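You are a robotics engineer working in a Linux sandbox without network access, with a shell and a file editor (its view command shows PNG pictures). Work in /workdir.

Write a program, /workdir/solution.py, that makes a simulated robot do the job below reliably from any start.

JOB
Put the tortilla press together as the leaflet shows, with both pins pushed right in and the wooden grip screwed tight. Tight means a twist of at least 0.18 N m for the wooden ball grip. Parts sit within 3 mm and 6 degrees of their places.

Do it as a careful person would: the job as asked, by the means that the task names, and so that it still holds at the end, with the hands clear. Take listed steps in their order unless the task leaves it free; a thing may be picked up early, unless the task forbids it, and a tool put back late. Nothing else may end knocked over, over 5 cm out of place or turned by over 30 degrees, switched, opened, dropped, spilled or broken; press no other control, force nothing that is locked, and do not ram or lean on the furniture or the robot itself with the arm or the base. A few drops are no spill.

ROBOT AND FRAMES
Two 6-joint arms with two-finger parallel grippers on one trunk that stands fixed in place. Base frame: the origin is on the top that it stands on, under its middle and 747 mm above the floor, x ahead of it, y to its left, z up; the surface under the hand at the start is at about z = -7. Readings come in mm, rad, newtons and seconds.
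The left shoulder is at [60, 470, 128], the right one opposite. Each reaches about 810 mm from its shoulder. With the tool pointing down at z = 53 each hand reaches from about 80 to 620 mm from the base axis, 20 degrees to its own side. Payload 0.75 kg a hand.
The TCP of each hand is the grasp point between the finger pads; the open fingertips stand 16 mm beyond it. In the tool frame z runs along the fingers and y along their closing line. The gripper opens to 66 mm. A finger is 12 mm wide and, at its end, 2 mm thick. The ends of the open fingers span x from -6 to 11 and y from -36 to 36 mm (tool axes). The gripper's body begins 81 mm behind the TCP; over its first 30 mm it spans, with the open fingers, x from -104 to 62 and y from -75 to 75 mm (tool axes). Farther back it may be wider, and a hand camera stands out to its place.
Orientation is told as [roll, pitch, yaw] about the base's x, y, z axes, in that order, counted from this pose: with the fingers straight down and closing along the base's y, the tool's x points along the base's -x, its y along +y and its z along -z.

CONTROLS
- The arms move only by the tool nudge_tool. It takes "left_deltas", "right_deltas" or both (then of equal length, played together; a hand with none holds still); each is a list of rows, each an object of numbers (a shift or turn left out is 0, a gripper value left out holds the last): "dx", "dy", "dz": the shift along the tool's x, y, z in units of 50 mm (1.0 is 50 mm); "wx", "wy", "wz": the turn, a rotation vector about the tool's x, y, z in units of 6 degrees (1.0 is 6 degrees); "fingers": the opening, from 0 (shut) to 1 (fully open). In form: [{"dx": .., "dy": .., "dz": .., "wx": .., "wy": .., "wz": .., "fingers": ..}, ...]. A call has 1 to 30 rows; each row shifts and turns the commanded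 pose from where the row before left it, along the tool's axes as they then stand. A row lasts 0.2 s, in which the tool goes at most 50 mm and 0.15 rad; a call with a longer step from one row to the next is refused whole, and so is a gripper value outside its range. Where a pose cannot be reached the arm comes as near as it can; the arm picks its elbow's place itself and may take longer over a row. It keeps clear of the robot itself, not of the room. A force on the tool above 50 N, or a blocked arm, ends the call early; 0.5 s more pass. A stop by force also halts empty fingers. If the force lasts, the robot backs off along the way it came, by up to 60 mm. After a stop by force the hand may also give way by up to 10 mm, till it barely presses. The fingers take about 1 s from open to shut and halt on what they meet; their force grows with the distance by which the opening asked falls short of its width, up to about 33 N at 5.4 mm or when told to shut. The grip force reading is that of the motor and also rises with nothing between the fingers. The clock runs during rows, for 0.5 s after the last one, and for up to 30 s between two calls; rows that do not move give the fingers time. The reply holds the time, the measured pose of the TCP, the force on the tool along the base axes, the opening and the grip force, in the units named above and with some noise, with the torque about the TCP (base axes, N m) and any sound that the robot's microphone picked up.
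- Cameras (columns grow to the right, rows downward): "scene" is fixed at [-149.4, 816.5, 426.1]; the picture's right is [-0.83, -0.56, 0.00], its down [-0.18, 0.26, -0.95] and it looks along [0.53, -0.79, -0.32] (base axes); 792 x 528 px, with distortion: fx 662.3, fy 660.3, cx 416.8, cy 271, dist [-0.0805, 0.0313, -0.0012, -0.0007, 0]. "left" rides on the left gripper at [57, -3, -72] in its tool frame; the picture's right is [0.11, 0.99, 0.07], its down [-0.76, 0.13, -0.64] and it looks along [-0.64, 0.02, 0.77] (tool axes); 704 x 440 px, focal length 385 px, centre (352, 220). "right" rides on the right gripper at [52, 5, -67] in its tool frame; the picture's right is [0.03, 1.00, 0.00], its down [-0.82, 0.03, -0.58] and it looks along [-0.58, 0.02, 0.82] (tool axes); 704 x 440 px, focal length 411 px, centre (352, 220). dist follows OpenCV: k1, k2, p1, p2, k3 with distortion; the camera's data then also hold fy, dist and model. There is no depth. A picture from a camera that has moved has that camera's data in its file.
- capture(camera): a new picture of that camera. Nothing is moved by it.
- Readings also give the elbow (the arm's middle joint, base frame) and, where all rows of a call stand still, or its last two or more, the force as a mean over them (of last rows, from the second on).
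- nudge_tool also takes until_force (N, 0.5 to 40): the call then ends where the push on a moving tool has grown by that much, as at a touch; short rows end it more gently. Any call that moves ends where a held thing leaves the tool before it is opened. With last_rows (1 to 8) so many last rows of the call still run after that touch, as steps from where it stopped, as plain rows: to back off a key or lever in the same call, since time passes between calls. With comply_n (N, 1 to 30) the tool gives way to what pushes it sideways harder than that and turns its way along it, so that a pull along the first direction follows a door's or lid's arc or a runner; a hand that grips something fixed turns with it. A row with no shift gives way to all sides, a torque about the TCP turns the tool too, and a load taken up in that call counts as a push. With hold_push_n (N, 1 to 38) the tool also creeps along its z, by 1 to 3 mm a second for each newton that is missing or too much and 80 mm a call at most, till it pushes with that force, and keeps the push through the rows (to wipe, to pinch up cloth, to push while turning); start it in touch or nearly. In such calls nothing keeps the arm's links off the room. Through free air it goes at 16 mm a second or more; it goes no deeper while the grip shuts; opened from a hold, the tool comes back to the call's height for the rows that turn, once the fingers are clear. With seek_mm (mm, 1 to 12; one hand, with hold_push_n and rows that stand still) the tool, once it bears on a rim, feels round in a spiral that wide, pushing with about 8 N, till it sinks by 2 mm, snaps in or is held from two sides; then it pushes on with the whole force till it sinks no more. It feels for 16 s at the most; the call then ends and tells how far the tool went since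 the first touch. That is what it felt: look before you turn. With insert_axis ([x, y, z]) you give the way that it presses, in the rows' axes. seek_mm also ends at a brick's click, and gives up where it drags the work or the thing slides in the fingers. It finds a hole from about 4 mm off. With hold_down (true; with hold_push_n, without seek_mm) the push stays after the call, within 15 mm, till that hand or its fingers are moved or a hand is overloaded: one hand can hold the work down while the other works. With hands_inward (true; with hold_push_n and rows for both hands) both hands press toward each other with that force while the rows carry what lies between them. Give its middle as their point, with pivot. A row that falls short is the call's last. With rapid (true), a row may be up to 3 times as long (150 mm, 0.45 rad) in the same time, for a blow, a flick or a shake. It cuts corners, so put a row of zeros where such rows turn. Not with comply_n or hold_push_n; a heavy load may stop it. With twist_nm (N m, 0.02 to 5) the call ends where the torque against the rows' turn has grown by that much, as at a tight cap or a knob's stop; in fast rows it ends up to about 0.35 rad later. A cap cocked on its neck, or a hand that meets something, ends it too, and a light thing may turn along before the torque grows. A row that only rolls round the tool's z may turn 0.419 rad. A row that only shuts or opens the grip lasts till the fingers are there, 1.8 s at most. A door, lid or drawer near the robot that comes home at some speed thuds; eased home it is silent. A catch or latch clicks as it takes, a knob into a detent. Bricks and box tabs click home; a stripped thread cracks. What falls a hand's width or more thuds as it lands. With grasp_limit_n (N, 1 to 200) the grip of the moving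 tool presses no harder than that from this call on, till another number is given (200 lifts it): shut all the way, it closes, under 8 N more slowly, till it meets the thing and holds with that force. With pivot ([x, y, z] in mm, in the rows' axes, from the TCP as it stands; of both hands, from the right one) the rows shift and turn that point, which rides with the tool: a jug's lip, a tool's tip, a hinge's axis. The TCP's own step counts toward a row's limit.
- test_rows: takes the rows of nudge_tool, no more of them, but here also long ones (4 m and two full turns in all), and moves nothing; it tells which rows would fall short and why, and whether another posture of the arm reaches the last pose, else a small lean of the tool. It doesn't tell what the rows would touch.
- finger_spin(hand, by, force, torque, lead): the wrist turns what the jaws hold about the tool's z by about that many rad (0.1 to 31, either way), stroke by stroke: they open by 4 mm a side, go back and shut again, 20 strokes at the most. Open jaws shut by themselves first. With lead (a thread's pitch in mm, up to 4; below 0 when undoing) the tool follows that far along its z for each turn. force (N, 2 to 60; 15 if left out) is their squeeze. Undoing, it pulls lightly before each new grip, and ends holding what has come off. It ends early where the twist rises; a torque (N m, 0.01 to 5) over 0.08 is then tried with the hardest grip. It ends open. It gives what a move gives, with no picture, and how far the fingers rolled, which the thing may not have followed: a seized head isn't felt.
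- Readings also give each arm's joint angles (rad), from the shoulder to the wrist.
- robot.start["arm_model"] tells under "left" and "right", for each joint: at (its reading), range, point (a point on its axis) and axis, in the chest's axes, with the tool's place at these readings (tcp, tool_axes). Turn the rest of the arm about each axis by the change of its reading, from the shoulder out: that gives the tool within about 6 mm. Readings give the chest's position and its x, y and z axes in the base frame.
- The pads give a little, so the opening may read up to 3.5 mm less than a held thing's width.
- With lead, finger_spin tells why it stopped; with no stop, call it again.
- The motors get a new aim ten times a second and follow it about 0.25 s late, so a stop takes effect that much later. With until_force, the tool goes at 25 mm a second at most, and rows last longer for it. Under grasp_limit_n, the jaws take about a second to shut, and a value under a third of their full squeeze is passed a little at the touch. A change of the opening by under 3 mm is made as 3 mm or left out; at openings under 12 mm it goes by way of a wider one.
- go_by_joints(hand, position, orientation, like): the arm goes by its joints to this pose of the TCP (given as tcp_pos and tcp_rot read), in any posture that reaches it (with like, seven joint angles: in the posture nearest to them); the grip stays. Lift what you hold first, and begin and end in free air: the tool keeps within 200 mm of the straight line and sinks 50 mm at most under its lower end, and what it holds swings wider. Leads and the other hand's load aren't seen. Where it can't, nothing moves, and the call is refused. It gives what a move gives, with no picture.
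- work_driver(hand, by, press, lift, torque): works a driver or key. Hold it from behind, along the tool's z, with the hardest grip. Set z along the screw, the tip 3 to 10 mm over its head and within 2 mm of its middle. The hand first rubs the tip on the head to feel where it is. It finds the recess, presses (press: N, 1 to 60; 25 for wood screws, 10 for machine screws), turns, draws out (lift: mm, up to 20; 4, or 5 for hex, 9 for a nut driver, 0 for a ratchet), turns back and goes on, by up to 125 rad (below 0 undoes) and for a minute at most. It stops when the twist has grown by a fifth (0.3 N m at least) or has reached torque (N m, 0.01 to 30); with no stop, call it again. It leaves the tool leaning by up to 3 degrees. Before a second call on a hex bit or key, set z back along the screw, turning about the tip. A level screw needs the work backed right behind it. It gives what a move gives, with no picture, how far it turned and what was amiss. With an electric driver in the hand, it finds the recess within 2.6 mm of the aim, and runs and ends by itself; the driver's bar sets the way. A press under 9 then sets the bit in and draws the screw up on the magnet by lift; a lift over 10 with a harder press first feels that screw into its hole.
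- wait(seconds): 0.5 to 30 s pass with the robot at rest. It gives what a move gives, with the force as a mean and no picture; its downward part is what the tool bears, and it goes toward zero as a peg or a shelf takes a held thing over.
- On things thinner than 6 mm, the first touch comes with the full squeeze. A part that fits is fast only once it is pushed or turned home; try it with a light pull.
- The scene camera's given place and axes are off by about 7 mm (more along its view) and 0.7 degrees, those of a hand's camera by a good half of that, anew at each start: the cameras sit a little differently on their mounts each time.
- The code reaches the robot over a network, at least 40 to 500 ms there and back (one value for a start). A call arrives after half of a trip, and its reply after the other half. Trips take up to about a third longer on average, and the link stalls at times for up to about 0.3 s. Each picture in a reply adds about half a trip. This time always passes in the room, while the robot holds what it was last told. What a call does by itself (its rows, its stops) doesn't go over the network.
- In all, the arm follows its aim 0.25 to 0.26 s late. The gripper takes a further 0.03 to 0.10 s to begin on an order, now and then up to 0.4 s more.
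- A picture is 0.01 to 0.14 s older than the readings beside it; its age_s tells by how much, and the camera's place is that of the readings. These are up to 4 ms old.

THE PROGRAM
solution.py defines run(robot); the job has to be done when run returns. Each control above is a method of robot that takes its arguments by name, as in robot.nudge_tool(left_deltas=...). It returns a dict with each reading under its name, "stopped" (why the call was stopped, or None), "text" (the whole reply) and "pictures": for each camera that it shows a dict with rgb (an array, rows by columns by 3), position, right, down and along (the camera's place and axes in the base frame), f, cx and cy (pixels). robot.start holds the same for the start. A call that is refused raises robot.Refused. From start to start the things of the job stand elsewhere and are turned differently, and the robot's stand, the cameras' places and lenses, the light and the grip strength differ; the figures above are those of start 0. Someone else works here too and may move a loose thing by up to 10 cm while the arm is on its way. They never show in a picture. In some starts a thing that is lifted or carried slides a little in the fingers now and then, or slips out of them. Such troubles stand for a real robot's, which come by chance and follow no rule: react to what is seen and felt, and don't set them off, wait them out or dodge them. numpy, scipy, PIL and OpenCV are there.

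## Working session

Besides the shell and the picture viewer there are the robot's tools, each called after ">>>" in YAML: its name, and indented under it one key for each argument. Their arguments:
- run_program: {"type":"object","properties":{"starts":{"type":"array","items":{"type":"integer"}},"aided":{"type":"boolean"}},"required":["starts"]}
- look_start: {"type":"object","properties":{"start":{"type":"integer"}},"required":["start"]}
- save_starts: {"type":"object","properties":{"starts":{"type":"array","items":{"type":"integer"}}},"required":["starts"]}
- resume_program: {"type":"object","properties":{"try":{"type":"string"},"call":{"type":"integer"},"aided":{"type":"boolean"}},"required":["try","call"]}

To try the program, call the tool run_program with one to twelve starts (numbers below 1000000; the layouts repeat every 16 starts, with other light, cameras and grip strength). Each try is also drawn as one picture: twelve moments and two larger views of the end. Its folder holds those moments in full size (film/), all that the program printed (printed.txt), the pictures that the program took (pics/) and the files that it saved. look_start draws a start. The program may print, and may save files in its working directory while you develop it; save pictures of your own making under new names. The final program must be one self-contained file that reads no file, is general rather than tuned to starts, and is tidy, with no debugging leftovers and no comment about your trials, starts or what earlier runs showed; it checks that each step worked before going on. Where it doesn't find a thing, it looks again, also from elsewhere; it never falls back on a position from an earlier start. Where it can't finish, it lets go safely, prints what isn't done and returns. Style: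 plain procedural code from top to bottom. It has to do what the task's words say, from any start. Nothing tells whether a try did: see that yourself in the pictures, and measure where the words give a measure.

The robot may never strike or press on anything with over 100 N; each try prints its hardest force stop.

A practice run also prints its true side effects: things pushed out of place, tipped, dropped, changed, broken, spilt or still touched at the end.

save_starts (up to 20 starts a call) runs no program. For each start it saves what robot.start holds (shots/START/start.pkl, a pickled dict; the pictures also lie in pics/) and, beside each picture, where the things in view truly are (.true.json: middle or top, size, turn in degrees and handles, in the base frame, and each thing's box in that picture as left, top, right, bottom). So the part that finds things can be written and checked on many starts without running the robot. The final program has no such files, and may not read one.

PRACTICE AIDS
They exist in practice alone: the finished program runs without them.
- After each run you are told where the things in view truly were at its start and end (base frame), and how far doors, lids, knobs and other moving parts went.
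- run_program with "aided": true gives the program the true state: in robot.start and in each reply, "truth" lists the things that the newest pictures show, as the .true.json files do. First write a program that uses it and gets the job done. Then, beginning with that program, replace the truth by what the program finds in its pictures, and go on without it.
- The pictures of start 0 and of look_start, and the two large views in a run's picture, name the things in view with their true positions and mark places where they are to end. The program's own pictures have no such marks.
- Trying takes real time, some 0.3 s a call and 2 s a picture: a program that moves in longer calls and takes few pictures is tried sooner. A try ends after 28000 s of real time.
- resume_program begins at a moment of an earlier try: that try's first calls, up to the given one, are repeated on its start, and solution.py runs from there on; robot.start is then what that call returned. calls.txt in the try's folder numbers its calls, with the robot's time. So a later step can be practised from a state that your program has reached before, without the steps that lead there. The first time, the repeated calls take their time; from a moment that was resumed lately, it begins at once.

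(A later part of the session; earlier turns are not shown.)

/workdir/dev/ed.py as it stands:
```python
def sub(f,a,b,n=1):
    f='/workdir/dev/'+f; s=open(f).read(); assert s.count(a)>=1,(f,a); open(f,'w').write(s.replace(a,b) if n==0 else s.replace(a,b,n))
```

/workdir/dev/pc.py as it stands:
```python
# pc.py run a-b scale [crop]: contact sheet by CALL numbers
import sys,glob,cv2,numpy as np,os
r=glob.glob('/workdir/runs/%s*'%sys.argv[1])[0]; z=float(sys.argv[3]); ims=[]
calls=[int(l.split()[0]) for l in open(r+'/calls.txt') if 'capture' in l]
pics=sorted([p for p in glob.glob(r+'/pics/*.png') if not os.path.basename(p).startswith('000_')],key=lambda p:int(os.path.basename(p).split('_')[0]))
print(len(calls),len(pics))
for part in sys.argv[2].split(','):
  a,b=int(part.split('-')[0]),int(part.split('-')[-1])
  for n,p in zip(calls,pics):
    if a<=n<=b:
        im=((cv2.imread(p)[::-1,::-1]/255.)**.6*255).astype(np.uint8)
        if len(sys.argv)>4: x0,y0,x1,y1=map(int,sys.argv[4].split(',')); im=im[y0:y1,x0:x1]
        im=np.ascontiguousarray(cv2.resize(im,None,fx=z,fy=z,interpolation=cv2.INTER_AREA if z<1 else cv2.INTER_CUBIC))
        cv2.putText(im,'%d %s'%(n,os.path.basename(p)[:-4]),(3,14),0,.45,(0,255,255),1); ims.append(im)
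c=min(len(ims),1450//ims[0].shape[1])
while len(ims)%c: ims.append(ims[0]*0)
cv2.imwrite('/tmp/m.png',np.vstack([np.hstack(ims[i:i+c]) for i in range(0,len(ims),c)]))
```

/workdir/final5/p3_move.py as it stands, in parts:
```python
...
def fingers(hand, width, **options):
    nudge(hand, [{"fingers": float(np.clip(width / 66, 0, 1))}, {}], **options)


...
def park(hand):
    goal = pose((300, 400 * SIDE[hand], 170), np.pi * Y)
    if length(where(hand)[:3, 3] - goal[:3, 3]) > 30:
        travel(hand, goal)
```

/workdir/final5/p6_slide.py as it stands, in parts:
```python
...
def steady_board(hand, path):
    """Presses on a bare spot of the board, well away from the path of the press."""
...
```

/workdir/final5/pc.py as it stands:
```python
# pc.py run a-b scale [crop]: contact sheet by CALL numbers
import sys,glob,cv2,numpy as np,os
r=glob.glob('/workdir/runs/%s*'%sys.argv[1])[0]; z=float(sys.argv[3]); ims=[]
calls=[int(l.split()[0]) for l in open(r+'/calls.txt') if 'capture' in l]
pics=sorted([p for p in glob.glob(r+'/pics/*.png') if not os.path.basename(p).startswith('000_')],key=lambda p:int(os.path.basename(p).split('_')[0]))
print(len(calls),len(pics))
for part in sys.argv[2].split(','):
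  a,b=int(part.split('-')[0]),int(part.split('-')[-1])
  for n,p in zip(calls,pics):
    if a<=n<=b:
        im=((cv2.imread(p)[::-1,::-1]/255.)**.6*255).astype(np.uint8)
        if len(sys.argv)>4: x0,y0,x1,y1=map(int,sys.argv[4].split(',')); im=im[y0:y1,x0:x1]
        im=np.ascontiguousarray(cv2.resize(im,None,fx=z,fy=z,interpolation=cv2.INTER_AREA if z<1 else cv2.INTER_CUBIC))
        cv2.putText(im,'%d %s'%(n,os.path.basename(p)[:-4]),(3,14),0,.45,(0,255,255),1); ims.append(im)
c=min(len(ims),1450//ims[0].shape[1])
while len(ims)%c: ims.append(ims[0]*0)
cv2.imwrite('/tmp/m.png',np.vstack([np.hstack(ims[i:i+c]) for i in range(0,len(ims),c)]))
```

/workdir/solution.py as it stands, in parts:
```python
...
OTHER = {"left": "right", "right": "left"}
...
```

```bash
cd /workdir; sed -n 1730,2050p solution.py; cat dev/wrap.py; cat dev/nt.sh; cat dev/build.py
```

```text
def enter_hinge(name, roll):
    """Aims the held pin's tip at the hole, and a little around it if it meets the rim."""
    bring(name, pose((-shaft() - 20, 0, 3), roll * DEG * X))
    for y, z in ((0, 0.4), (0, 1.3), (0, -0.6), (-0.8, 0.4), (0.8, 0.4), (0, 2.2), (0, 0.4), (0, -1.5)):
        move(name, pin_pose(name, shaft() + 15, roll), 5)
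        feed(name, -7.5, (0, y, z))
        watch(name, 0.4, 0.08)
        feed(name, 3.5, (0, y, z))
        seen = watch(name, 1.2, 0.04)
        if seen and engaged(name, 2.5):
            return
    raise Setback(f"the {name} doesn't find its hole")


def watch_in_bore(name):
    """Measures the press and the held pin, knowing that the pin's shaft runs through the near ear."""
    shot = snap(hand_of(name))
    seen = see_again("base", [shot], (1.5, 1.5, 0), 0.013)
    loosen_in_hand(name, 1.5, 0.04)
    if miss(name)[0] + shaft() > 5:
        (pin, pin_basis), (base, base_basis) = (place(part, W["est"], W["joints"]) for part in (name, "base"))
        mouth = spot("base", HINGE[name] + EAR_FACE * X)
        pairs = list(product((apply(pin, apply(inv(pin), mouth) * X), spot(name, PIN_TIP)), base[:3, 1:3].T))
        jacobian = np.array([[*d, *np.cross(p, d)] for p, d in pairs]) @ (pin_basis - base_basis)
        change, W["cov"] = weigh(jacobian, np.array([(mouth - p) @ d for p, d in pairs]), 1 / 0.5 ** 2)
        W["est"] = corrected(W["est"], change)
    return see_held(name, [shot]) and seen


def hold_down(name, newtons, push=1):
    """Presses on the plate with the free hand, as near to the pin's hinge as there is room: first
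    toward the plate's stop, then down and against the pin's push (1) or pull (-1)."""
    hand, plans = OTHER[hand_of(name)], []
    nearer = pose(miss(name)[0] * seat(name)[:3, 0])
    for (x, y), swing, pitch in product(HOLD_DOWN_SPOTS, range(-50, 51, 10), (35, 42)):
        at = spot("base", (x, y * np.sign(HINGE[name][1]), 30))
        T = (pose(at, (heading(at - SHOULDER[hand]) + swing * DEG) * Z)
             @ turn((180 - pitch) * DEG * Y) @ pose(-FINGERTIP))
        plans.append((min(100 * joint_margin(hand, T), 15) + 0.15 * y - 0.01 * abs(swing)
                      + min(room_for(hand, T, 0), room_for(hand, nearer @ T, 0), 12), T))
    goal = max(plans, key=itemgetter(0))[1]
    x, y = where("base")[:3, :2].T
    touch_down(hand, goal)
    press_down(hand, 18, 3 * y)
    for down, against in ((30, push), (newtons, 4 * push)):
        press_down(hand, down, against * x + np.clip(force(hand) @ y + 5, 0, 6) * y)


def draw_out(name, roll):
    """Draws the held pin out of its hinge. False if it sits too tight to come."""
    for _ in range(5):
        before = -miss(name)[0]
        if before > shaft() + 3:
            return True
        move(name, pin_pose(name, before + 20, roll), 4)
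        watch(name, 3, 0.06)
        if -miss(name)[0] < before + 5:
            break
    ease(hand_of(name))
    return not engaged(name)


def push_home(name, roll):
    """Pushes the pin on until its head meets the ear. If it sits so tight that it takes the press
    along, the other hand holds the press. If it sticks half way, it is drawn out again.
    The soft arm sinks as it falls behind its command, so it is lifted by as much."""
    hand, presses, stalls, lag = hand_of(name), 0, 0, 0
    stood = base_state()
    for _ in range(50):
        before = -miss(name)[0]
        step = min(before + 3, 4 if stalls or before > shaft() - 18 else 6.5)
        guide(name, pin_pose(name, before - step, roll), 1.2 * (Y + Z), 0.6 * lag, 3)
        seen = watch_in_bore(name)
        out, push = -miss(name)[0], -force(hand) @ seat(name)[:3, 0]
        lag = np.clip(step - before + out, 0, 4)
        stalls = stalls + 1 if before - out < 1 or not seen else 0
        moved = base_state() - stood
        dragged = abs(wrap(moved[2])) > 2 * DEG or length(moved[:2]) > 6
        stuck = push > 40 or stalls > 8 or (presses and dragged and stalls > 2)
        seated = seen and out < 1.6 and stalls + (before < 0.5) > bool(presses)
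        if seated or stuck or abs(miss(name)[1]) > 4:
            break
        unheld = not presses or (presses == 1 and force(OTHER[hand])[2] < 15)
        if unheld and out > 1.6 and (stalls > 1 or dragged):
            hold_down(name, 38 - 4 * presses)
            watch_in_bore(name)
            presses, stalls, stood = presses + 1, 0, base_state()
    home = engaged(name) and out < 10
    ease(hand)
    stays_in = bool(home or not draw_out(name, roll))
    if presses:
        ease(OTHER[hand])
    for arm in [hand] * stays_in + [OTHER[hand]] * bool(presses):
        let_go(arm)
    return home


def check_pin(name):
    """Looks from above whether the pin's head is against the ear."""
    assume(name, inv(where("base")) @ seat(name), (3, 0.3, 0.3), 0.01, "base")
    hand = taker(name)
    park(OTHER[hand])
    loosen("base", (2, 2, 0), 0.02 * Z)
    for swing in (35, -35):
        target = spot(name, 15 * X)
        shot = look(hand, target, heading(target - SHOULDER[hand]) + swing * DEG, 62 * DEG, 185)
        if see(shot, "base") and see(shot, name):
            if -1.6 < miss(name)[0] < 3:
                return
    W["fitted"].discard(name)
    raise Setback(f"the {name} isn't right in")


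def set_pin(name):
    loose = not engaged(name)
    hand = take(name)
    roll = min((0, 15, -15, 30, -30), key=lambda roll: abs(roll) / 40 + strain(
        hand, tool_for(name, pin_pose(name, 0, roll)), 17, obstacles(*PARTS)))
    if loose and not engaged(name):
        enter_hinge(name, roll)
    if not push_home(name, roll):
        if on_top(name):
            W["fitted"].remove(STEPS[STEPS.index(name) - 1])
        raise Setback(f"the {name} doesn't go through its hinge")
    check_pin(name)


def check_lever():
    """Checks that the lever hangs on its pin. A pin that has missed the eye is drawn out again."""
    name, eye = PIN_OF["lever"], worker("grip")
    if any(likeness("lever", inspect_press(hand)) > FAIR_PROOF for hand in (eye, OTHER[eye], eye)):
        return
    check_pin(name)
    hand = take(name)
    hold_down(name, 36, -1)
    if draw_out(name, 0):
        W["fitted"] -= {"lever", name}
    ease(OTHER[hand])
    let_go(OTHER[hand])
    raise Setback(f"the {name} has missed the lever's eye")


# ---------------------------------------------------------------- the grip

STROKE_END = 2.3  # how far the wrist rolls to either side
TIGHT = 0.18  # N m


def lower_on_stud():
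    hand, top = hand_of("grip"), size() * (STUD_TOP[2] - BOSS_TOP)
    roll = joints_for(hand, tool_for("grip", seat("grip")))[5]
    bring("grip", pose((top + 12) * Z, roll * Z))
    for _ in range(6):
        move("grip", raised(seat("grip"), top + 6), 5)
        settle("grip", raised(seat("grip"), top + 4), ZERO, (1.5, 1.5, 2), 6)
        watch("grip", both=True)
        settle("grip", raised(seat("grip"), top + 2), ZERO, (0.7, 0.7, 1.5))
        for height in (top - 2, top - 5, top - 8):
            settle("grip", raised(seat("grip"), height), ZERO, (0.8, 0.8, 1.2), 2)
        seen = watch("grip", 0.8, 0.04, True)
        if seen and engaged("grip", 3):
            return
    raise Setback("the grip doesn't go on the stud")


def roll_wrist(hand, by, step=0.4, **options):
    count = max(1, int(np.ceil(abs(by) / step)))
    W["aim"][hand] = W["aim"][hand] + by * np.r_[ZERO, Z]
    return nudge(hand, [{"wz": float(by / count / (6 * DEG))}] * count, **options)


def twist(hand):
    """The greatest torque against the wrist as it rolls on a little."""
    torque = 0
    for _ in range(6):
        roll_wrist(hand, 0.02)
        torque = max(torque, -where(hand)[:3, 2] @ W["reply"][hand + "_ft_torque"])
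        if torque > 2.3 * TIGHT:
            break
    return torque


def tighten(hand, idle):
    """Squeezes harder by steps until the twist is well over the mark. The pads slip before the
    thread can come to harm."""
    for squeeze in (17, 24, 200, 200):
        fingers(hand, 0, grasp_limit_n=squeeze)
        torque = twist(hand) - idle
        if torque > 1.6 * TIGHT or (squeeze > 17 and torque < 0.3 * TIGHT):
            break
    return torque


def grip_on_stud(hand):
    """Measures how far down the grip has come, with the fingers open round it."""
    loosen("grip", (0.4, 0.4, 1.5), 0.02)
    loosen("lever", 0.3, (0.003, 0, 0.015))
    loosen("base", (1, 1, 0), 0.01 * Z)
    for eye in (OTHER[hand], hand):
        shot = snap(eye)
        if [see(shot, part) for part in ("base", "lever", "grip")][-1]:
            return engaged("grip")
    return False


def screw_tight():
    """Turns the grip down stroke by stroke, with a light squeeze, and then tightens it."""
    hand, idle, torque = hand_of("grip"), None, 0
    fingers(hand, 0, grasp_limit_n=12)
    del W["held"][hand]
    attach("grip", "lever")
    for _ in range(14):
        free = roll_wrist(hand, STROKE_END - W["joints"][hand][5], 0.2, twist_nm=0.1)
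        if idle is not None and (not free or miss("grip")[2] < 0.5):
            torque = tighten(hand, idle)
        fingers(hand, 52)
        roll_wrist(hand, -STROKE_END - 0.4 - W["joints"][hand][5])
        if not grip_on_stud(hand):
            break
        if torque > 1.25 * TIGHT and miss("grip")[2] < 1.8:
            let_go(hand)
            return
        if idle is None:
            roll_wrist(hand, 0.05)
            idle = twist(hand)
        settle(hand, where("grip") @ pose(30 * size() * Z), ZERO, (1, 1, 2), 6)
        fingers(hand, 0, grasp_limit_n=12)
    raise Setback("the grip doesn't screw tight")


def screw_grip():
    take("grip")
    if not engaged("grip"):
        lower_on_stud()
    screw_tight()


# ---------------------------------------------------------------- the job

def set_aside(name):
    """Lays a held part back where it came from, or else on a free spot of the board nearby."""
    hand, posts, origin, plans = hand_of(name), obstacles()[::3], W["taken from"], []
    edges, places = size() * SHAPES[name]["edges"][::8, :3], [origin]
    for x, y, yaw, rest in product(range(200, 441, 40), range(0, 481, 40), range(4), RESTS[name]):
        T = resting(name, (x, y * SIDE[hand]), yaw * np.pi / 2, *rest[:2])
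        places.append(raised(T, ground() - apply(T, edges)[:, 2].min()))
    for T in places:
        points, tool = apply(T, edges), tool_for(name, T)
        beyond = (abs(apply(inv(W["board"]), points)[:, :2]) + 15 - W["board size"]).max()
        plans.append((max(0, 25 - gap_to(posts * [1, 1, 0], points * [1, 1, 0], 0)) + 0.5 * max(0, beyond)
                      + 10 * strain(hand, tool, 45, posts) + 300 * max(0, 0.8 + tool[2, 2])
                      + 0.02 * length(T[:2, 3] - origin[:2, 3]), T))
    goal = min(plans, key=itemgetter(0))[1]
    travel(name, raised(goal, 16))
    for height in (11, 6, 1):
        settle(name, raised(goal, height), size() * MIDDLE[name], 2, 2)


def clear_hands():
    """Eases both arms, puts down what they still hold, and takes them away from the work."""
    for hand, (name, width) in list(W["held"].items()):
        if opening(hand) < 0.45 * width or engaged(name):
            let_go(hand)
    for hand in sorted(HANDS, key=lambda hand: hand in W["held"]):
        ease(hand)
        if hand in W["held"]:
            set_aside(W["held"][hand][0])
        elif opening(hand) > 8:
            fingers(hand, opening(hand) + 8)
        if where(hand)[2, 3] < ground() + 130:
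            let_go(hand)
        park(hand)


def next_step():
    """Does the first step that is still to do. True when none is left and the pins are still in."""
    name = next((name for name in STEPS if name not in W["fitted"]), None)
    if name is None:
        line_up()
        for pin in PINS:
            check_pin(pin)
        return True
    if name == "grip":
        check_lever()
    locate(name, taker(name))
    if make_room(name):
        locate(name, taker(name))
    if name in EYE:
        lay(name)
    elif name in PINS:
        set_pin(name)
    else:
        screw_grip()
    W["fitted"].add(name)
    return False


def run(robot):
    begin(robot)
    done = False
    for attempt in range(ATTEMPTS + 2):
        try:
            if attempt:
                clear_hands()
            if attempt >= ATTEMPTS:
                break
            if "board" not in W:
                survey()
            elif not done:
                inspect_press(HANDS[attempt % 2])
            while not done:
                done = next_step()
            for hand in HANDS:
                park(hand)
            print("The tortilla press is put together.")
            return
        except (Setback, robot.Refused) as trouble:
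            print(f"Setback: {trouble}.")
    undone = ["fitting the " + name for name in STEPS if name not in W["fitted"]]
    print("Not done: " + ", ".join(undone + ["lining up and checking the parts"]) + ".")


# ================================================================ development wrapper
import pickle as _pk, copy as _cp, traceback as _tb, time as _tm, base64 as _b64, zlib as _zl
np.set_printoptions(precision=1, suppress=True, linewidth=200)
_LOG = []
_N = [0]
def _state():
    return _cp.deepcopy({k: v for k, v in W.items() if k not in ("robot", "reply", "shots")})
class _Spy:
    def __init__(s, r): s.r = r; s.start = r.start; s.Refused = r.Refused; s.truth = r.start.get("truth")
    def __getattr__(s, name):
        def call(**kw):
            r = getattr(s.r, name)(**kw); _N[0] += 1
            d = {k: v for k, v in r.items() if k != "pictures"}
            d.update(call=name, kw=kw, n=_N[0])
            if r.get("truth"): s.truth = r["truth"]
            if name == "capture":
                p = dict(r["pictures"][kw["camera"]]); p["rgb"] = cv2.imencode(".jpg", p["rgb"], [cv2.IMWRITE_JPEG_QUALITY, 98, cv2.IMWRITE_JPEG_SAMPLING_FACTOR, cv2.IMWRITE_JPEG_SAMPLING_FACTOR_444])[1]
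                d.update(picture=p, state=_state(), reply={k: v for k, v in W["reply"].items() if k != "pictures"}, fits=[])
            else:
                ex = [l for l in r["text"].split("\n") if not l.startswith(("left_", "right_", "chest", "t:")) and "allow a turn" not in l and "mean" not in l and "every row is in" not in l and not l.startswith("stops so far")]
                if ex: note("!", " | ".join(ex)[:300])
            _LOG.append(d); return r
        return call
_snap, _see = snap, see
def snap(hand):
    s = _snap(hand); s["log"] = _LOG[-1]; return s
def see(shot, name, *a, **k):
    if __import__("sys")._getframe(1).f_code.co_name == "try_pose": return _see(shot, name, *a, **k)
    before = _state(); res = []; global fit; f0 = fit
    def f1(*a, **k): res.append(f0(*a, **k)); return res[-1]
    fit = f1
    try: ok = _see(shot, name, *a, **k)
    finally: fit = f0
    shot["log"]["fits"].append(dict(name=name, q=res[-1][0], ok=ok, before=before, est=_cp.deepcopy(res[-1][1]), parent=dict(W["parent"])))
    if not ok: note("not seen", shot["log"]["n"], name, res[-1][0])
    return ok
_TXT = []
def note(*a): _TXT.append("[%d] " % _N[0] + " ".join(("%.2f" % x if isinstance(x, float) else str(x)) for x in a))
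def mark(tag):
    _LOG.append(dict(call="mark", tag=tag, n=_N[0], state=_state())); note("==", tag, "t=%.0f" % W["reply"]["t"])
def restore(robot, blob):
    W.update(_pk.loads(_zl.decompress(_b64.b64decode(blob)))); W["robot"] = robot; W["reply"] = robot.start; W["shots"] = []
_TN = {"base": "tortilla press base", "plate": "press top plate", "lever": "press lever", "grip": "wooden ball grip", "first pin": "hinge pin", "second pin": "hinge pin"}
_TC = {"base": (0, 0, 31.2), "plate": (0, 13.5, 12.3), "lever": (0, 102.7, 3.7), "grip": (0, 0, 17.8), "first pin": (22.4, 0, 0), "second pin": (22.4, 0, 0)}
def truth(name):
    c = [t for t in (W["robot"].truth or []) if t["name"] == _TN[name]]
    if name in W["est"]: c.sort(key=lambda t: length(t["centre"] - spot(name, _TC[name])))
    return c[0] if c else None
def cheat(name):
    c = [t for t in W["robot"].start["truth"] if t["name"] == _TN[name]]
    if not c: return
    t = c[-1 if name == "second pin" else 0]
    T = pose(t["centre"], (t["yaw"] + (180 if name in PINS else 0)) * DEG * Z) @ turn((np.pi if name == "grip" and t["tilt"] > 90 else 0) * X) @ pose(-np.array(_TC[name]) * size())
    flat = name in ("base", "plate")
    assume(name, T, (8, 8, 5), (0.002, 0.002, 0.05) if flat else (0.05, 0.1, 0.05))
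def tell(*names):
    for n in names:
        t = truth(n); T = where(n)
        print("   ", n, "est", spot(n, _TC[n]), "yaw %.1f" % (heading(T[:3, 0]) / DEG), "true", t and (t["centre"], t["yaw"], t["tilt"]))
_run = globals().get("run")
def run(robot):
    spy = _Spy(robot); t0 = _tm.process_time()
    _LOG.append(dict(call="start", n=0, start={k: (v if k != "pictures" else {c: {a: b for a, b in p.items() if a != "rgb"} for c, p in v.items()}) for k, v in robot.start.items()}))
    try: (globals().get("trial") or _run)(spy)
    except Exception: print(_tb.format_exc()[-1500:])
    finally:
        mark("end"); note("cpu %.0f s" % (_tm.process_time() - t0)); open("notes.txt", "w").write("\n".join(_TXT) + "\n"); _pk.dump(_LOG, open("log.pkl", "wb"))
# nt.sh run [from to]
awk -v a=${2:-0} -v b=${3:-99999} '{n=substr($1,2)+0} n>=a && n<=b' /workdir/runs/$1*/notes.txt | sed 's/  */ /g;s/\[ /[/g' | cut -c1-130
# build.py [final | trial.py [run_dir mark]] -> solution.py
import sys,glob,pickle,base64,zlib
s='\n\n'.join(open(f).read() for f in sorted(glob.glob('/workdir/dev/p[0-9]_*.py')))
import re
if sys.argv[1:]==['final']: s=re.sub(r'(?m)^ *(note|mark)\(.*\n','',s)
else:
    s+=open('/workdir/dev/wrap.py').read()
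    open('/workdir/dev/lib.py','w').write(s)
    if len(sys.argv)>2:
        m=[d for d in pickle.load(open(glob.glob('/workdir/runs/'+sys.argv[2]+'*')[0]+'/log.pkl','rb')) if d['call']=='mark' and sys.argv[3] in (d['tag'],str(d['n']))][-1]
        s+='\nBLOB=%r\n_N[0]=%d\n'%(base64.b64encode(zlib.compress(pickle.dumps(m['state']))),m['n']);print('resume at call',m['n'])
    if len(sys.argv)>1: s+=open(sys.argv[1]).read()
open('/workdir/solution.py','w').write(s);compile(s,'s','exec')
```

```bash
cd /workdir/dev; awk '$2>140 && $2<800' ../runs/076_start433/calls.txt | awk '{printf "%s:%d%s ", $1,$2,substr($4,1,1)}' | fold -w 200; echo; python3 pc.py 076_start433 85-260 0.2
```

```text
82:141n 83:141c 84:144n 85:144c 86:173n 87:174c 88:176n 89:178n 90:179n 91:181n 92:182n 93:183n 94:184n 95:185n 96:188n 97:189c 98:190n 99:191n 100:193n 101:196n 102:197n 103:199n 104:201n 105:205n 10
6:207n 107:207c 108:211n 109:211c 110:216n 111:216c 112:220n 113:220c 114:224n 115:224c 116:227n 117:227c 118:232n 119:232c 120:234n 121:234c 122:238n 123:238c 124:240n 125:240c 126:264n 127:264c 128:
267n 129:269n 130:270n 131:272n 132:273n 133:274n 134:275n 135:276n 136:279n 137:279c 138:280n 139:282n 140:283n 141:287n 142:288n 143:289n 144:292n 145:296n 146:297n 147:297c 148:301n 149:301c 150:30
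5n 151:309n 152:311n 153:311c 154:315n 155:315c 156:320n 157:320c 158:322n 159:322c 160:326n 161:326c 162:328n 163:328c 164:353n 165:353c 166:356n 167:358n 168:359n 169:361n 170:362n 171:363n 172:364n
 173:365n 174:369n 175:369c 176:370n 177:371n 178:372n 179:373n 180:375n 181:376n 182:377n 183:377n 184:379n 185:380n 186:381n 187:383n 188:384n 189:385n 190:386n 191:387n 192:389n 193:390n 194:391n 1
95:392n 196:393n 197:395n 198:396n 199:398n 200:400n 201:403n 202:404c 203:407n 204:407c 205:411n 206:415n 207:417n 208:417c 209:420n 210:421c 211:425n 212:425c 213:429n 214:429c 215:437n 216:438n 217
:438c 218:439n 219:440n 220:441n 221:442n 222:444n 223:450n 224:455n 225:455c 226:458n 227:458c 228:463n 229:463c 230:467n 231:467c 232:472n 233:472c 234:475n 235:476c 236:483n 237:484c 238:485n 239:4
87n 240:488n 241:489n 242:490n 243:491n 244:493n 245:494n 246:495n 247:495c 248:497n 249:502n 250:503n 251:504c 252:505n 253:506n 254:507n 255:508n 256:508c 257:509n 258:510n 259:511n 260:512n 261:513
n 262:513c 263:515n 264:515c 265:516n 266:516c 267:519n 268:524n 269:525n 270:526n 271:528n 272:529n 273:531n 274:531c 275:532n 276:532c 277:533n 278:534c 279:535n 280:535c 281:536n 282:536c 283:538n 
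284:538c 285:539n 286:540c 287:541n 288:541c 289:543n 290:543c 291:545n 292:545c 293:546n 294:547c 295:548n 296:548c 297:550n 298:553n 299:554n 300:556n 301:557n 302:562n 303:564n 304:566n 305:566c 30
6:568n 307:568c 308:570n 309:570c 310:574n 311:574c 312:576n 313:576c 314:601n 315:602c 316:604n 317:606n 318:607n 319:609n 320:610n 321:611n 322:612n 323:613n 324:616n 325:616c 326:617n 327:619n 328:
622n 329:623n 330:625n 331:627n 332:631n 333:633n 334:633c 335:637n 336:637c 337:641n 338:645n 339:647n 340:647c 341:649n 342:649c 343:653n 344:653c 345:655n 346:655c 347:677n 348:677c 349:680n 350:68
2n 351:683n 352:685n 353:686n 354:687n 355:688n 356:689n 357:692n 358:692c 359:694n 360:695n 361:696n 362:697n 363:699n 364:700n 365:701n 366:702n 367:703n 368:705n 369:706n 370:707n 371:708n 372:710n
 373:711n 374:712n 375:713n 376:714n 377:715n 378:717n 379:718n 380:720n 381:721n 382:724n 383:728n 384:728c 385:732n 386:732c 387:736n 388:740n 389:742n 390:742c 391:746n 392:746c 393:751n 394:751c 3
95:753n 396:753c 397:756n 398:757c 399:758n 400:759c 401:787n 402:787c 403:789n 404:790n 405:791n 406:792n 407:794n 408:795n 409:796n 410:797n 411:798n 412:799n 
207 207
```

View /tmp/m.png

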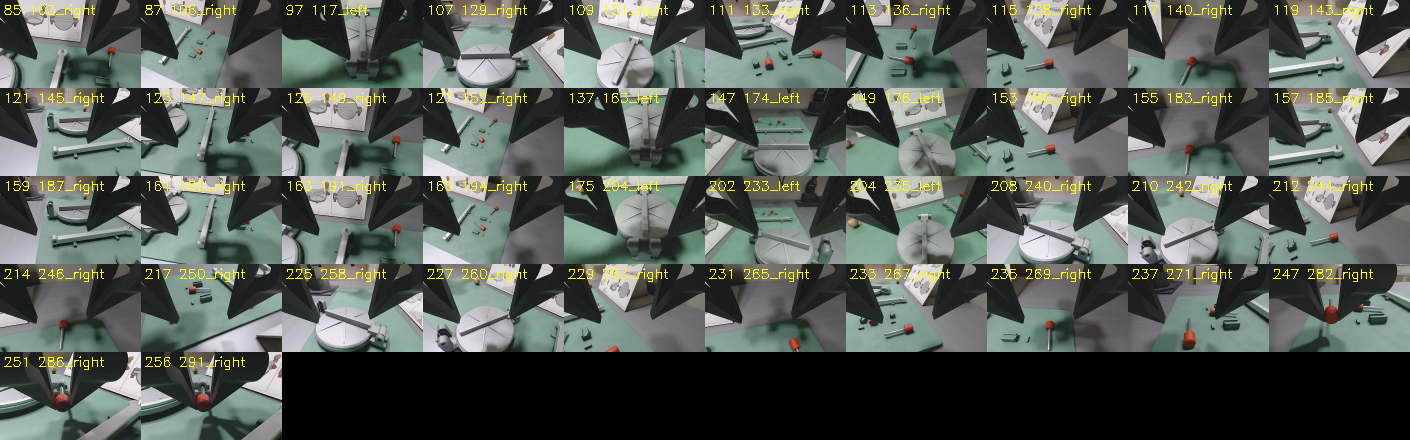

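```bash
cd /workdir/dev; awk '$2>=800' ../runs/076_start433/calls.txt | awk '{printf "%s:%d%s ", $1,$2,substr($4,1,1)}' | fold -w 200 | head -14; echo; python3 pc.py 076_start433 97,137,175,325,358,413 0.68
```

```text
413:801n 414:801c 415:803n 416:805n 417:807n 418:811n 419:811t 420:811c 421:811c 422:814n 423:814t 424:814c 425:815c 426:816n 427:817n 428:818n 429:820n 430:820c 431:820c 432:822n 433:823n 434:824n 43
5:826n 436:828n 437:829n 438:831n 439:831c 440:831c 441:836n 442:840n 443:842n 444:842c 445:845n 446:846c 447:850n 448:850c 449:854n 450:854c 451:857n 452:857c 453:860n 454:860c 455:862n 456:862c 457:
864n 458:864c 459:868n 460:868c 461:871n 462:872c 463:875n 464:875c 465:877n 466:879n 467:880n 468:882n 469:883n 470:884n 471:885n 472:886n 473:887n 474:891n 475:891c 476:892n 477:893n 478:895n 479:89
8n 480:899n 481:901n 482:903n 483:908n 484:909n 485:910c 486:913n 487:913c 488:919n 489:919c 490:923n 491:923c 492:926n 493:926c 494:929n 495:931n 496:932n 497:934n 498:936n 499:936n 500:937n 501:938n
 502:942n 503:942c 504:943n 505:944n 506:946n 507:950n 508:951n 509:952n 510:954n 511:959n 512:959c 513:963n 514:963c 515:968n 516:972n 517:974n 518:974c 519:978n 520:978c 521:981n 522:982c 523:984n 5
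24:986n 525:987n 526:989n 527:990n 528:991n 529:992n 530:993n 531:994n 532:998n 533:998c 534:999n 535:1000n 536:1002n 537:1003n 538:1004n 539:1005n 540:1006n 541:1008n 542:1009n 543:1011n 544:1012n 54
5:1013n 546:1014n 547:1015n 548:1016n 549:1018n 550:1019n 551:1021n 552:1023n 553:1027n 554:1027c 555:1031n 556:1031c 557:1034n 558:1039n 559:1041n 560:1041c 561:1044n 562:1045c 563:1050n 564:1050c 56
5:1054n 566:1054c 567:1058n 568:1059c 569:1060n 570:1062n 571:1063n 572:1064n 573:1066n 574:1067n 575:1068n 576:1069n 577:1069c 578:1071n 579:1075n 580:1076n 581:1076c 582:1077n 583:1078n 584:1079n 58
5:1081n 586:1081c 587:1082n 588:1083n 589:1084n 590:1085n 591:1086n 592:1087n 593:1088n 594:1088c 595:1089n 596:1090c 597:1091n 598:1091c 599:1093n 600:1099n 601:1100n 602:1101n 603:1102n 604:1104n 60
5:1105n 606:1106n 607:1106c 608:1108n 609:1108c 610:1109n 611:1109c 612:1110n 613:1111c 614:1112n 615:1112c 616:1114n 617:1114c 618:1115n 619:1115c 620:1117n 621:1117c 622:1119n 623:1119c 624:1120n 62
5:1120c 626:1122n 627:1122c 628:1123n 629:1126n 630:1127n 631:1129n 632:1130n 633:1136n 634:1138n 635:1139n 636:1139c 637:1144n 638:1148n 639:1150n 640:1150c 641:1154n 642:1154c 643:1160n 644:1160c 64
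5:1164n 646:1164c 647:1172n 648:1173c 649:1174n 650:1176n 651:1177n 652:1178n 653:1179n 654:1181n 655:1182n 656:1183n 657:1185n 658:1185c 659:1187n 660:1191n 661:1192n 662:1196n 663:1196t 664:1196c 66
5:1197c 666:1198n 667:1199n 668:1200c 669:1200c 670:1201n 671:1202n 672:1203n 673:1204n 674:1205n 675:1206n 676:1207n 677:1208n 678:1208c 679:1208c 680:1209n 681:1212n 682:1214n 683:1217n 684:1217c 68
5:1218n 686:1219n 687:1220n 688:1221n 689:1222n 690:1222n 691:1223n 692:1226n 693:1233n 694:1235n 695:1238n 696:1238c 697:1241n 698:1249n 699:1251n 700:1254n 701:1254c 702:1256n 703:1257n 704:1258n 70

207 207
```

View /tmp/m.png

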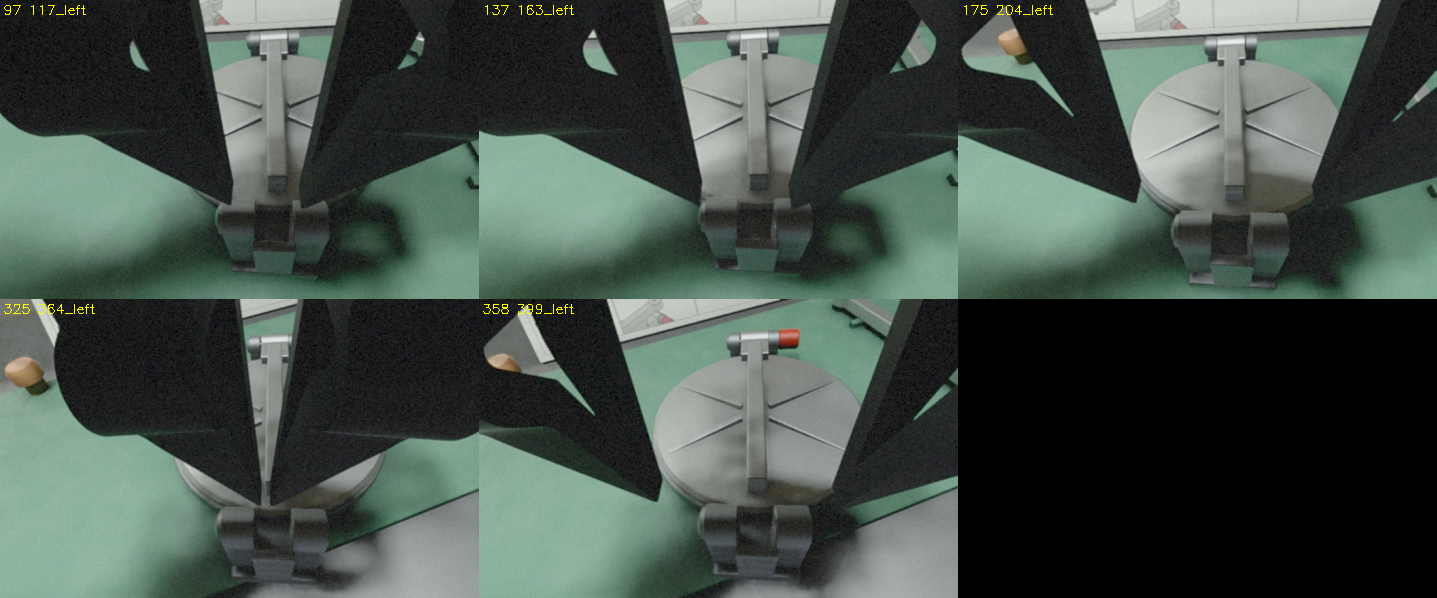

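```bash
cd /workdir/dev; grep -n -v -E "(nudge_tool|capture|test_rows)$" ../runs/076_start436/calls.txt | head; awk '{printf "%s:%d%s ", $1,$2,substr($4,1,1)}' ../runs/076_start436/calls.txt | tr ' ' '\n' | grep c | tr '\n' ' ' | fold -w 200; echo; python3 pc.py 076_start436 85-700 0.15
```

```text
2:2c 4:4c 6:6c 8:8c 11:14c 13:16c 15:18c 17:20c 20:48c 22:52c 25:61c 27:65c 29:69c 31:72c 33:77c 42:88c 48:99c 49:99c 52:102c 53:102c 64:114c 65:114c 71:121c 72:121c 75:130c 77:134c 79:139c 81:141c 83
:145c 85:147c 87:176c 97:191c 122:224c 124:228c 128:238c 130:242c 132:247c 134:251c 136:254c 145:266c 149:273c 156:279c 165:288c 167:289c 169:291c 177:305c 179:306c 181:308c 183:309c 185:311c 187:312c
 189:314c 191:316c 193:317c 195:318c 197:320c 199:322c 201:324c 210:336c 212:338c 214:339c 216:341c 218:343c 220:345c 222:346c 224:348c 226:350c 228:351c 237:369c 239:372c 246:385c 248:389c 250:394c 2
52:398c 254:402c 262:411c 264:413c 266:415c 274:427c 276:429c 278:431c 280:432c 282:434c 284:435c 293:452c 295:456c 303:471c 305:475c 308:484c 310:488c 312:492c 320:501c 322:503c 324:505c 332:519c 334
:521c 336:522c 338:524c 340:525c 342:527c 351:544c 353:547c 360:560c 362:564c 364:569c 366:573c 368:577c 377:587c 379:589c 381:591c 389:604c 391:605c 393:607c 395:608c 397:610c 399:611c 401:613c 403:6
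14c 405:616c 415:634c 417:638c 419:640c 421:644c 423:646c 425:673c 436:689c 460:725c 462:729c 466:739c 468:743c 470:747c 472:750c 474:754c 476:756c 478:782c 487:793c 492:805c 493:806c 496:808c 497:808
c 506:819c 507:819c 516:830c 517:830c 521:843c 523:847c 525:851c 536:868c 563:904c 565:908c 569:918c 571:922c 573:928c 575:932c 577:936c 588:949c 590:954c 596:960c 602:966c 604:967c 606:969c 614:983c 
616:985c 618:986c 620:988c 622:989c 624:990c 626:992c 628:993c 630:995c 632:997c 634:999c 636:1000c 638:1002c 640:1003c 642:1005c 651:1022c 655:1034c 657:1038c 659:1044c 661:1048c 663:1054c 673:1066c 
678:1077c 679:1077c 682:1080c 683:1080c 702:1099c 703:1100c 708:1111c 722:1134c 728:1149c 739:1171c 777:1215c 805:1246c 809:1255c 811:1259c 813:1264c 817:1273c 819:1281c 840:1310c 842:1314c 844:1319c 
848:1329c 851:1340c 853:1344c 861:1358c 863:1362c 866:1371c 868:1375c 870:1379c 879:1390c 881:1392c 883:1393c 889:1400c 891:1402c 893:1406c 895:1411c 898:1419c 900:1426c 921:1455c 923:1459c 925:1464c 
929:1474c 932:1485c 934:1487c 936:1491c 943:1504c 945:1508c 947:1514c 949:1518c 951:1521c 961:1532c 963:1534c 969:1542c 971:1544c 973:1548c 975:1553c 978:1561c 981:1572c 983:1575c 
241 241
```

View /tmp/m.png

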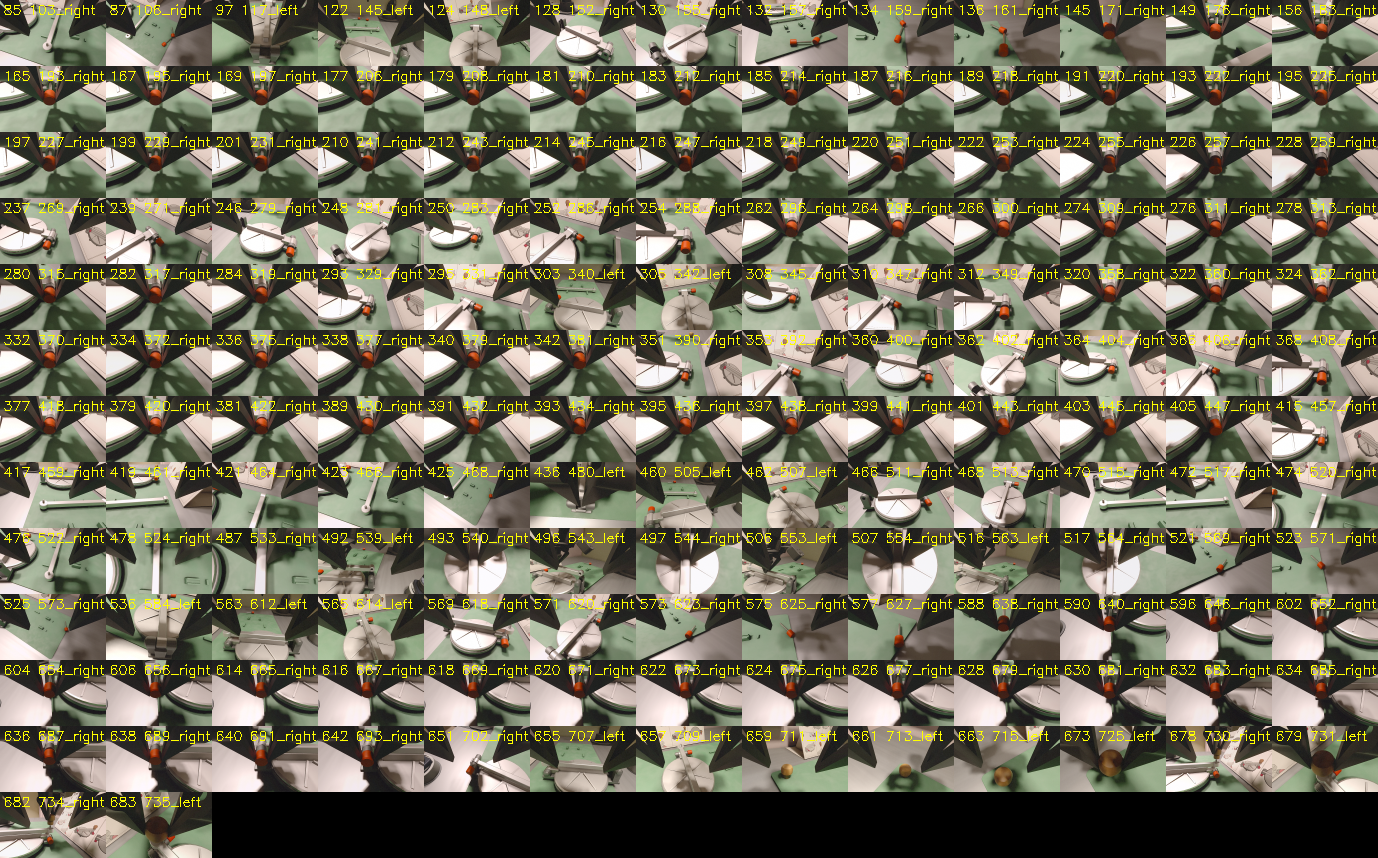

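```bash
cd /workdir/dev; python3 pc.py 076_start436 237,293,351,415,848,851,853,889,891,893,895,929,932,934,936,971,973,975,978,981,983 1.0 230,130,470,330; cp /tmp/m.png /tmp/m1.png; awk '{printf "%s:%d%s ", $1,$2,substr($4,1,1)}' ../runs/076_start439/calls.txt | tr ' ' '\n' | grep -E "t" | tr '\n' ' '; python3 pc.py 076_start439 200-340 0.25
```

```text
241 241
48:111t 54:120t 220:440t 224:444t 286:574t 290:578t 418:795t 137 137
```

View /tmp/m1.png

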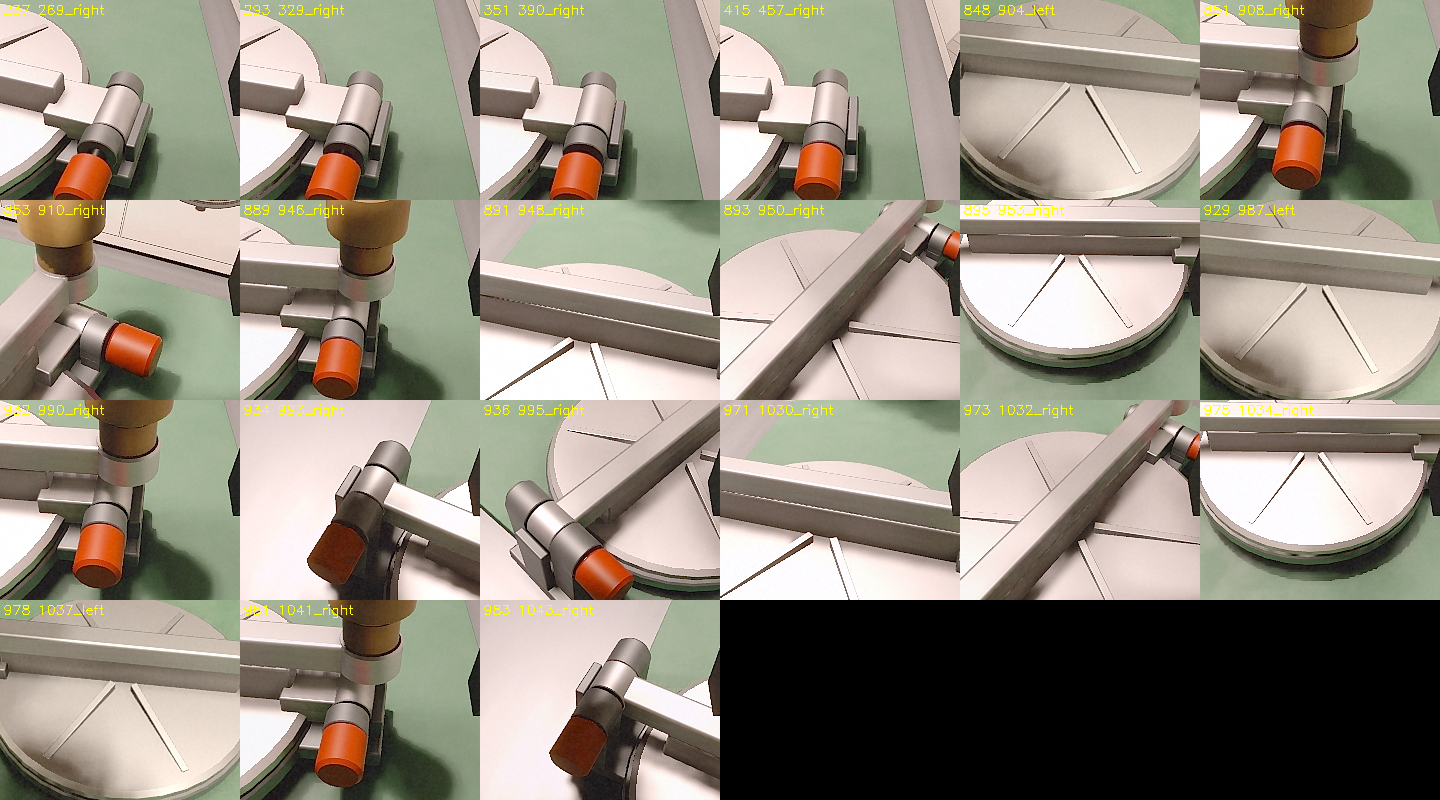

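View /tmp/m.png

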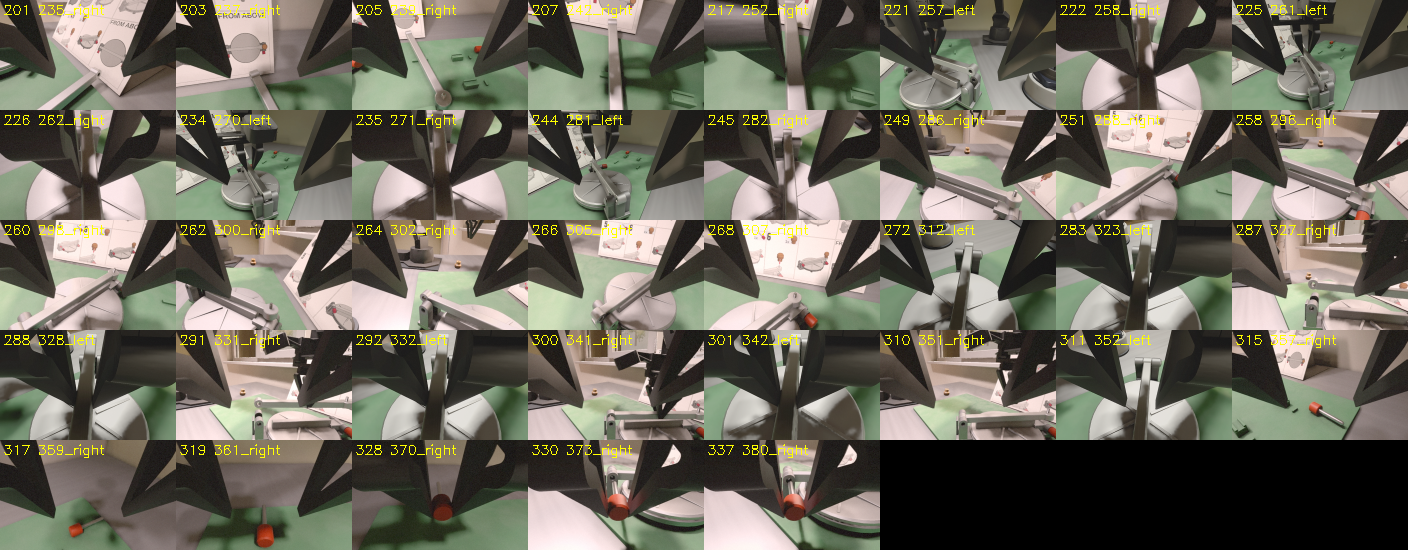

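```bash
cd /workdir/dev; python3 - <<'E'
from ed import sub
sub('p6_slide.py', """    park(hand)
    steady_board(OTHER[hand], path)
""", """    park(hand)
    fingers(hand, 66)
    steady_board(OTHER[hand], path)
""")
E
grep -n -A14 "^def fingers" p3_move.py; grep -n -A45 "^def route" p3_move.py; python3 build.py final; python3 lint.py; awk 'length>112' ../solution.py; diff ../solution.py ../final5/solution.py; mkdir -p ../final6; cp ../solution.py p*.py ../final6/
```

```text
214:def fingers(hand, width, **options):
215-    nudge(hand, [{"fingers": float(np.clip(width / 66, 0, 1))}, {}], **options)
216-
217-
218-def touch_down(hand, goal):
219-    """Sets the shut fingers down at goal."""
220-    fingers(hand, 4)
221-    travel(hand, raised(goal, 15))
222-    settle(hand, raised(goal, 6), FINGERTIP, 2.5, 4)
223-    settle(hand, raised(goal, -3), FINGERTIP, (4, 4, 2), 1)
224-
225-
226-def press_down(hand, newtons, sideways=ZERO):
227-    bear(hand, sideways - (newtons - force(hand)[2]) * Z)
228-
184:def route(hand, goal):
185-    """The least gap on a way up, over and down to goal, and the way's two upper corners.
186-    It is no higher than it takes to pass clear of everything."""
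187-    ends = where(hand), goal
188-    load = apply(inv(ends[0]), part_points(part for part in PARTS if hand_of(part) == hand))
189-    load = np.vstack([load, *both_fingers(FINGERTIP, opening(hand))])
190-    posts, plans = in_the_way_of(hand), []
191-    for height in (30, 45, 60, 80, 100, 125, 160):
192-        over = [raised(T, max(0, ground() + height - apply(T, load)[:, 2].min())) for T in ends]
193-        a, b = (joints_for(hand, T) for T in over)
194-        gap = min(min(gap_to(posts, apply(T, load), 0), room_for(hand, T, opening(hand)) + 8,
195-                      gap_to(posts, *arm_balls(hand, T, opening(hand))),
196-                      apply(T, load)[:, 2].min() - ground() - 10) for T in way(hand, a, b - a, 14))
197-        plans.append((min(gap, 15) - 0.02 * height, gap, *over))
198-        if gap > 15:
199-            break
200-    return max(plans, key=itemgetter(0))[1:]
201-
202-
203-def travel(name, goal):
204-    hand, goal = hand_of(name), tool_for(name, goal)
205-    _, up, over = route(hand, goal)
206-    if up[2, 3] > where(hand)[2, 3] + 2:
207-        move(hand, up, 20)
208-    move(hand, over, 22 if hand in W["held"] else 35)
209-    if over[2, 3] > goal[2, 3] + 2:
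210-        move(hand, goal, 15)
211-    W["aim"][hand] = W["joints"][hand] + W["lead"][hand]
212-
213-
214-def fingers(hand, width, **options):
215-    nudge(hand, [{"fingers": float(np.clip(width / 66, 0, 1))}, {}], **options)
216-
217-
218-def touch_down(hand, goal):
219-    """Sets the shut fingers down at goal."""
220-    fingers(hand, 4)
221-    travel(hand, raised(goal, 15))
222-    settle(hand, raised(goal, 6), FINGERTIP, 2.5, 4)
223-    settle(hand, raised(goal, -3), FINGERTIP, (4, 4, 2), 1)
224-
225-
226-def press_down(hand, newtons, sideways=ZERO):
227-    bear(hand, sideways - (newtons - force(hand)[2]) * Z)
228-
229-
unused run
2052 lines
1618d1617
<     fingers(hand, 66)
```

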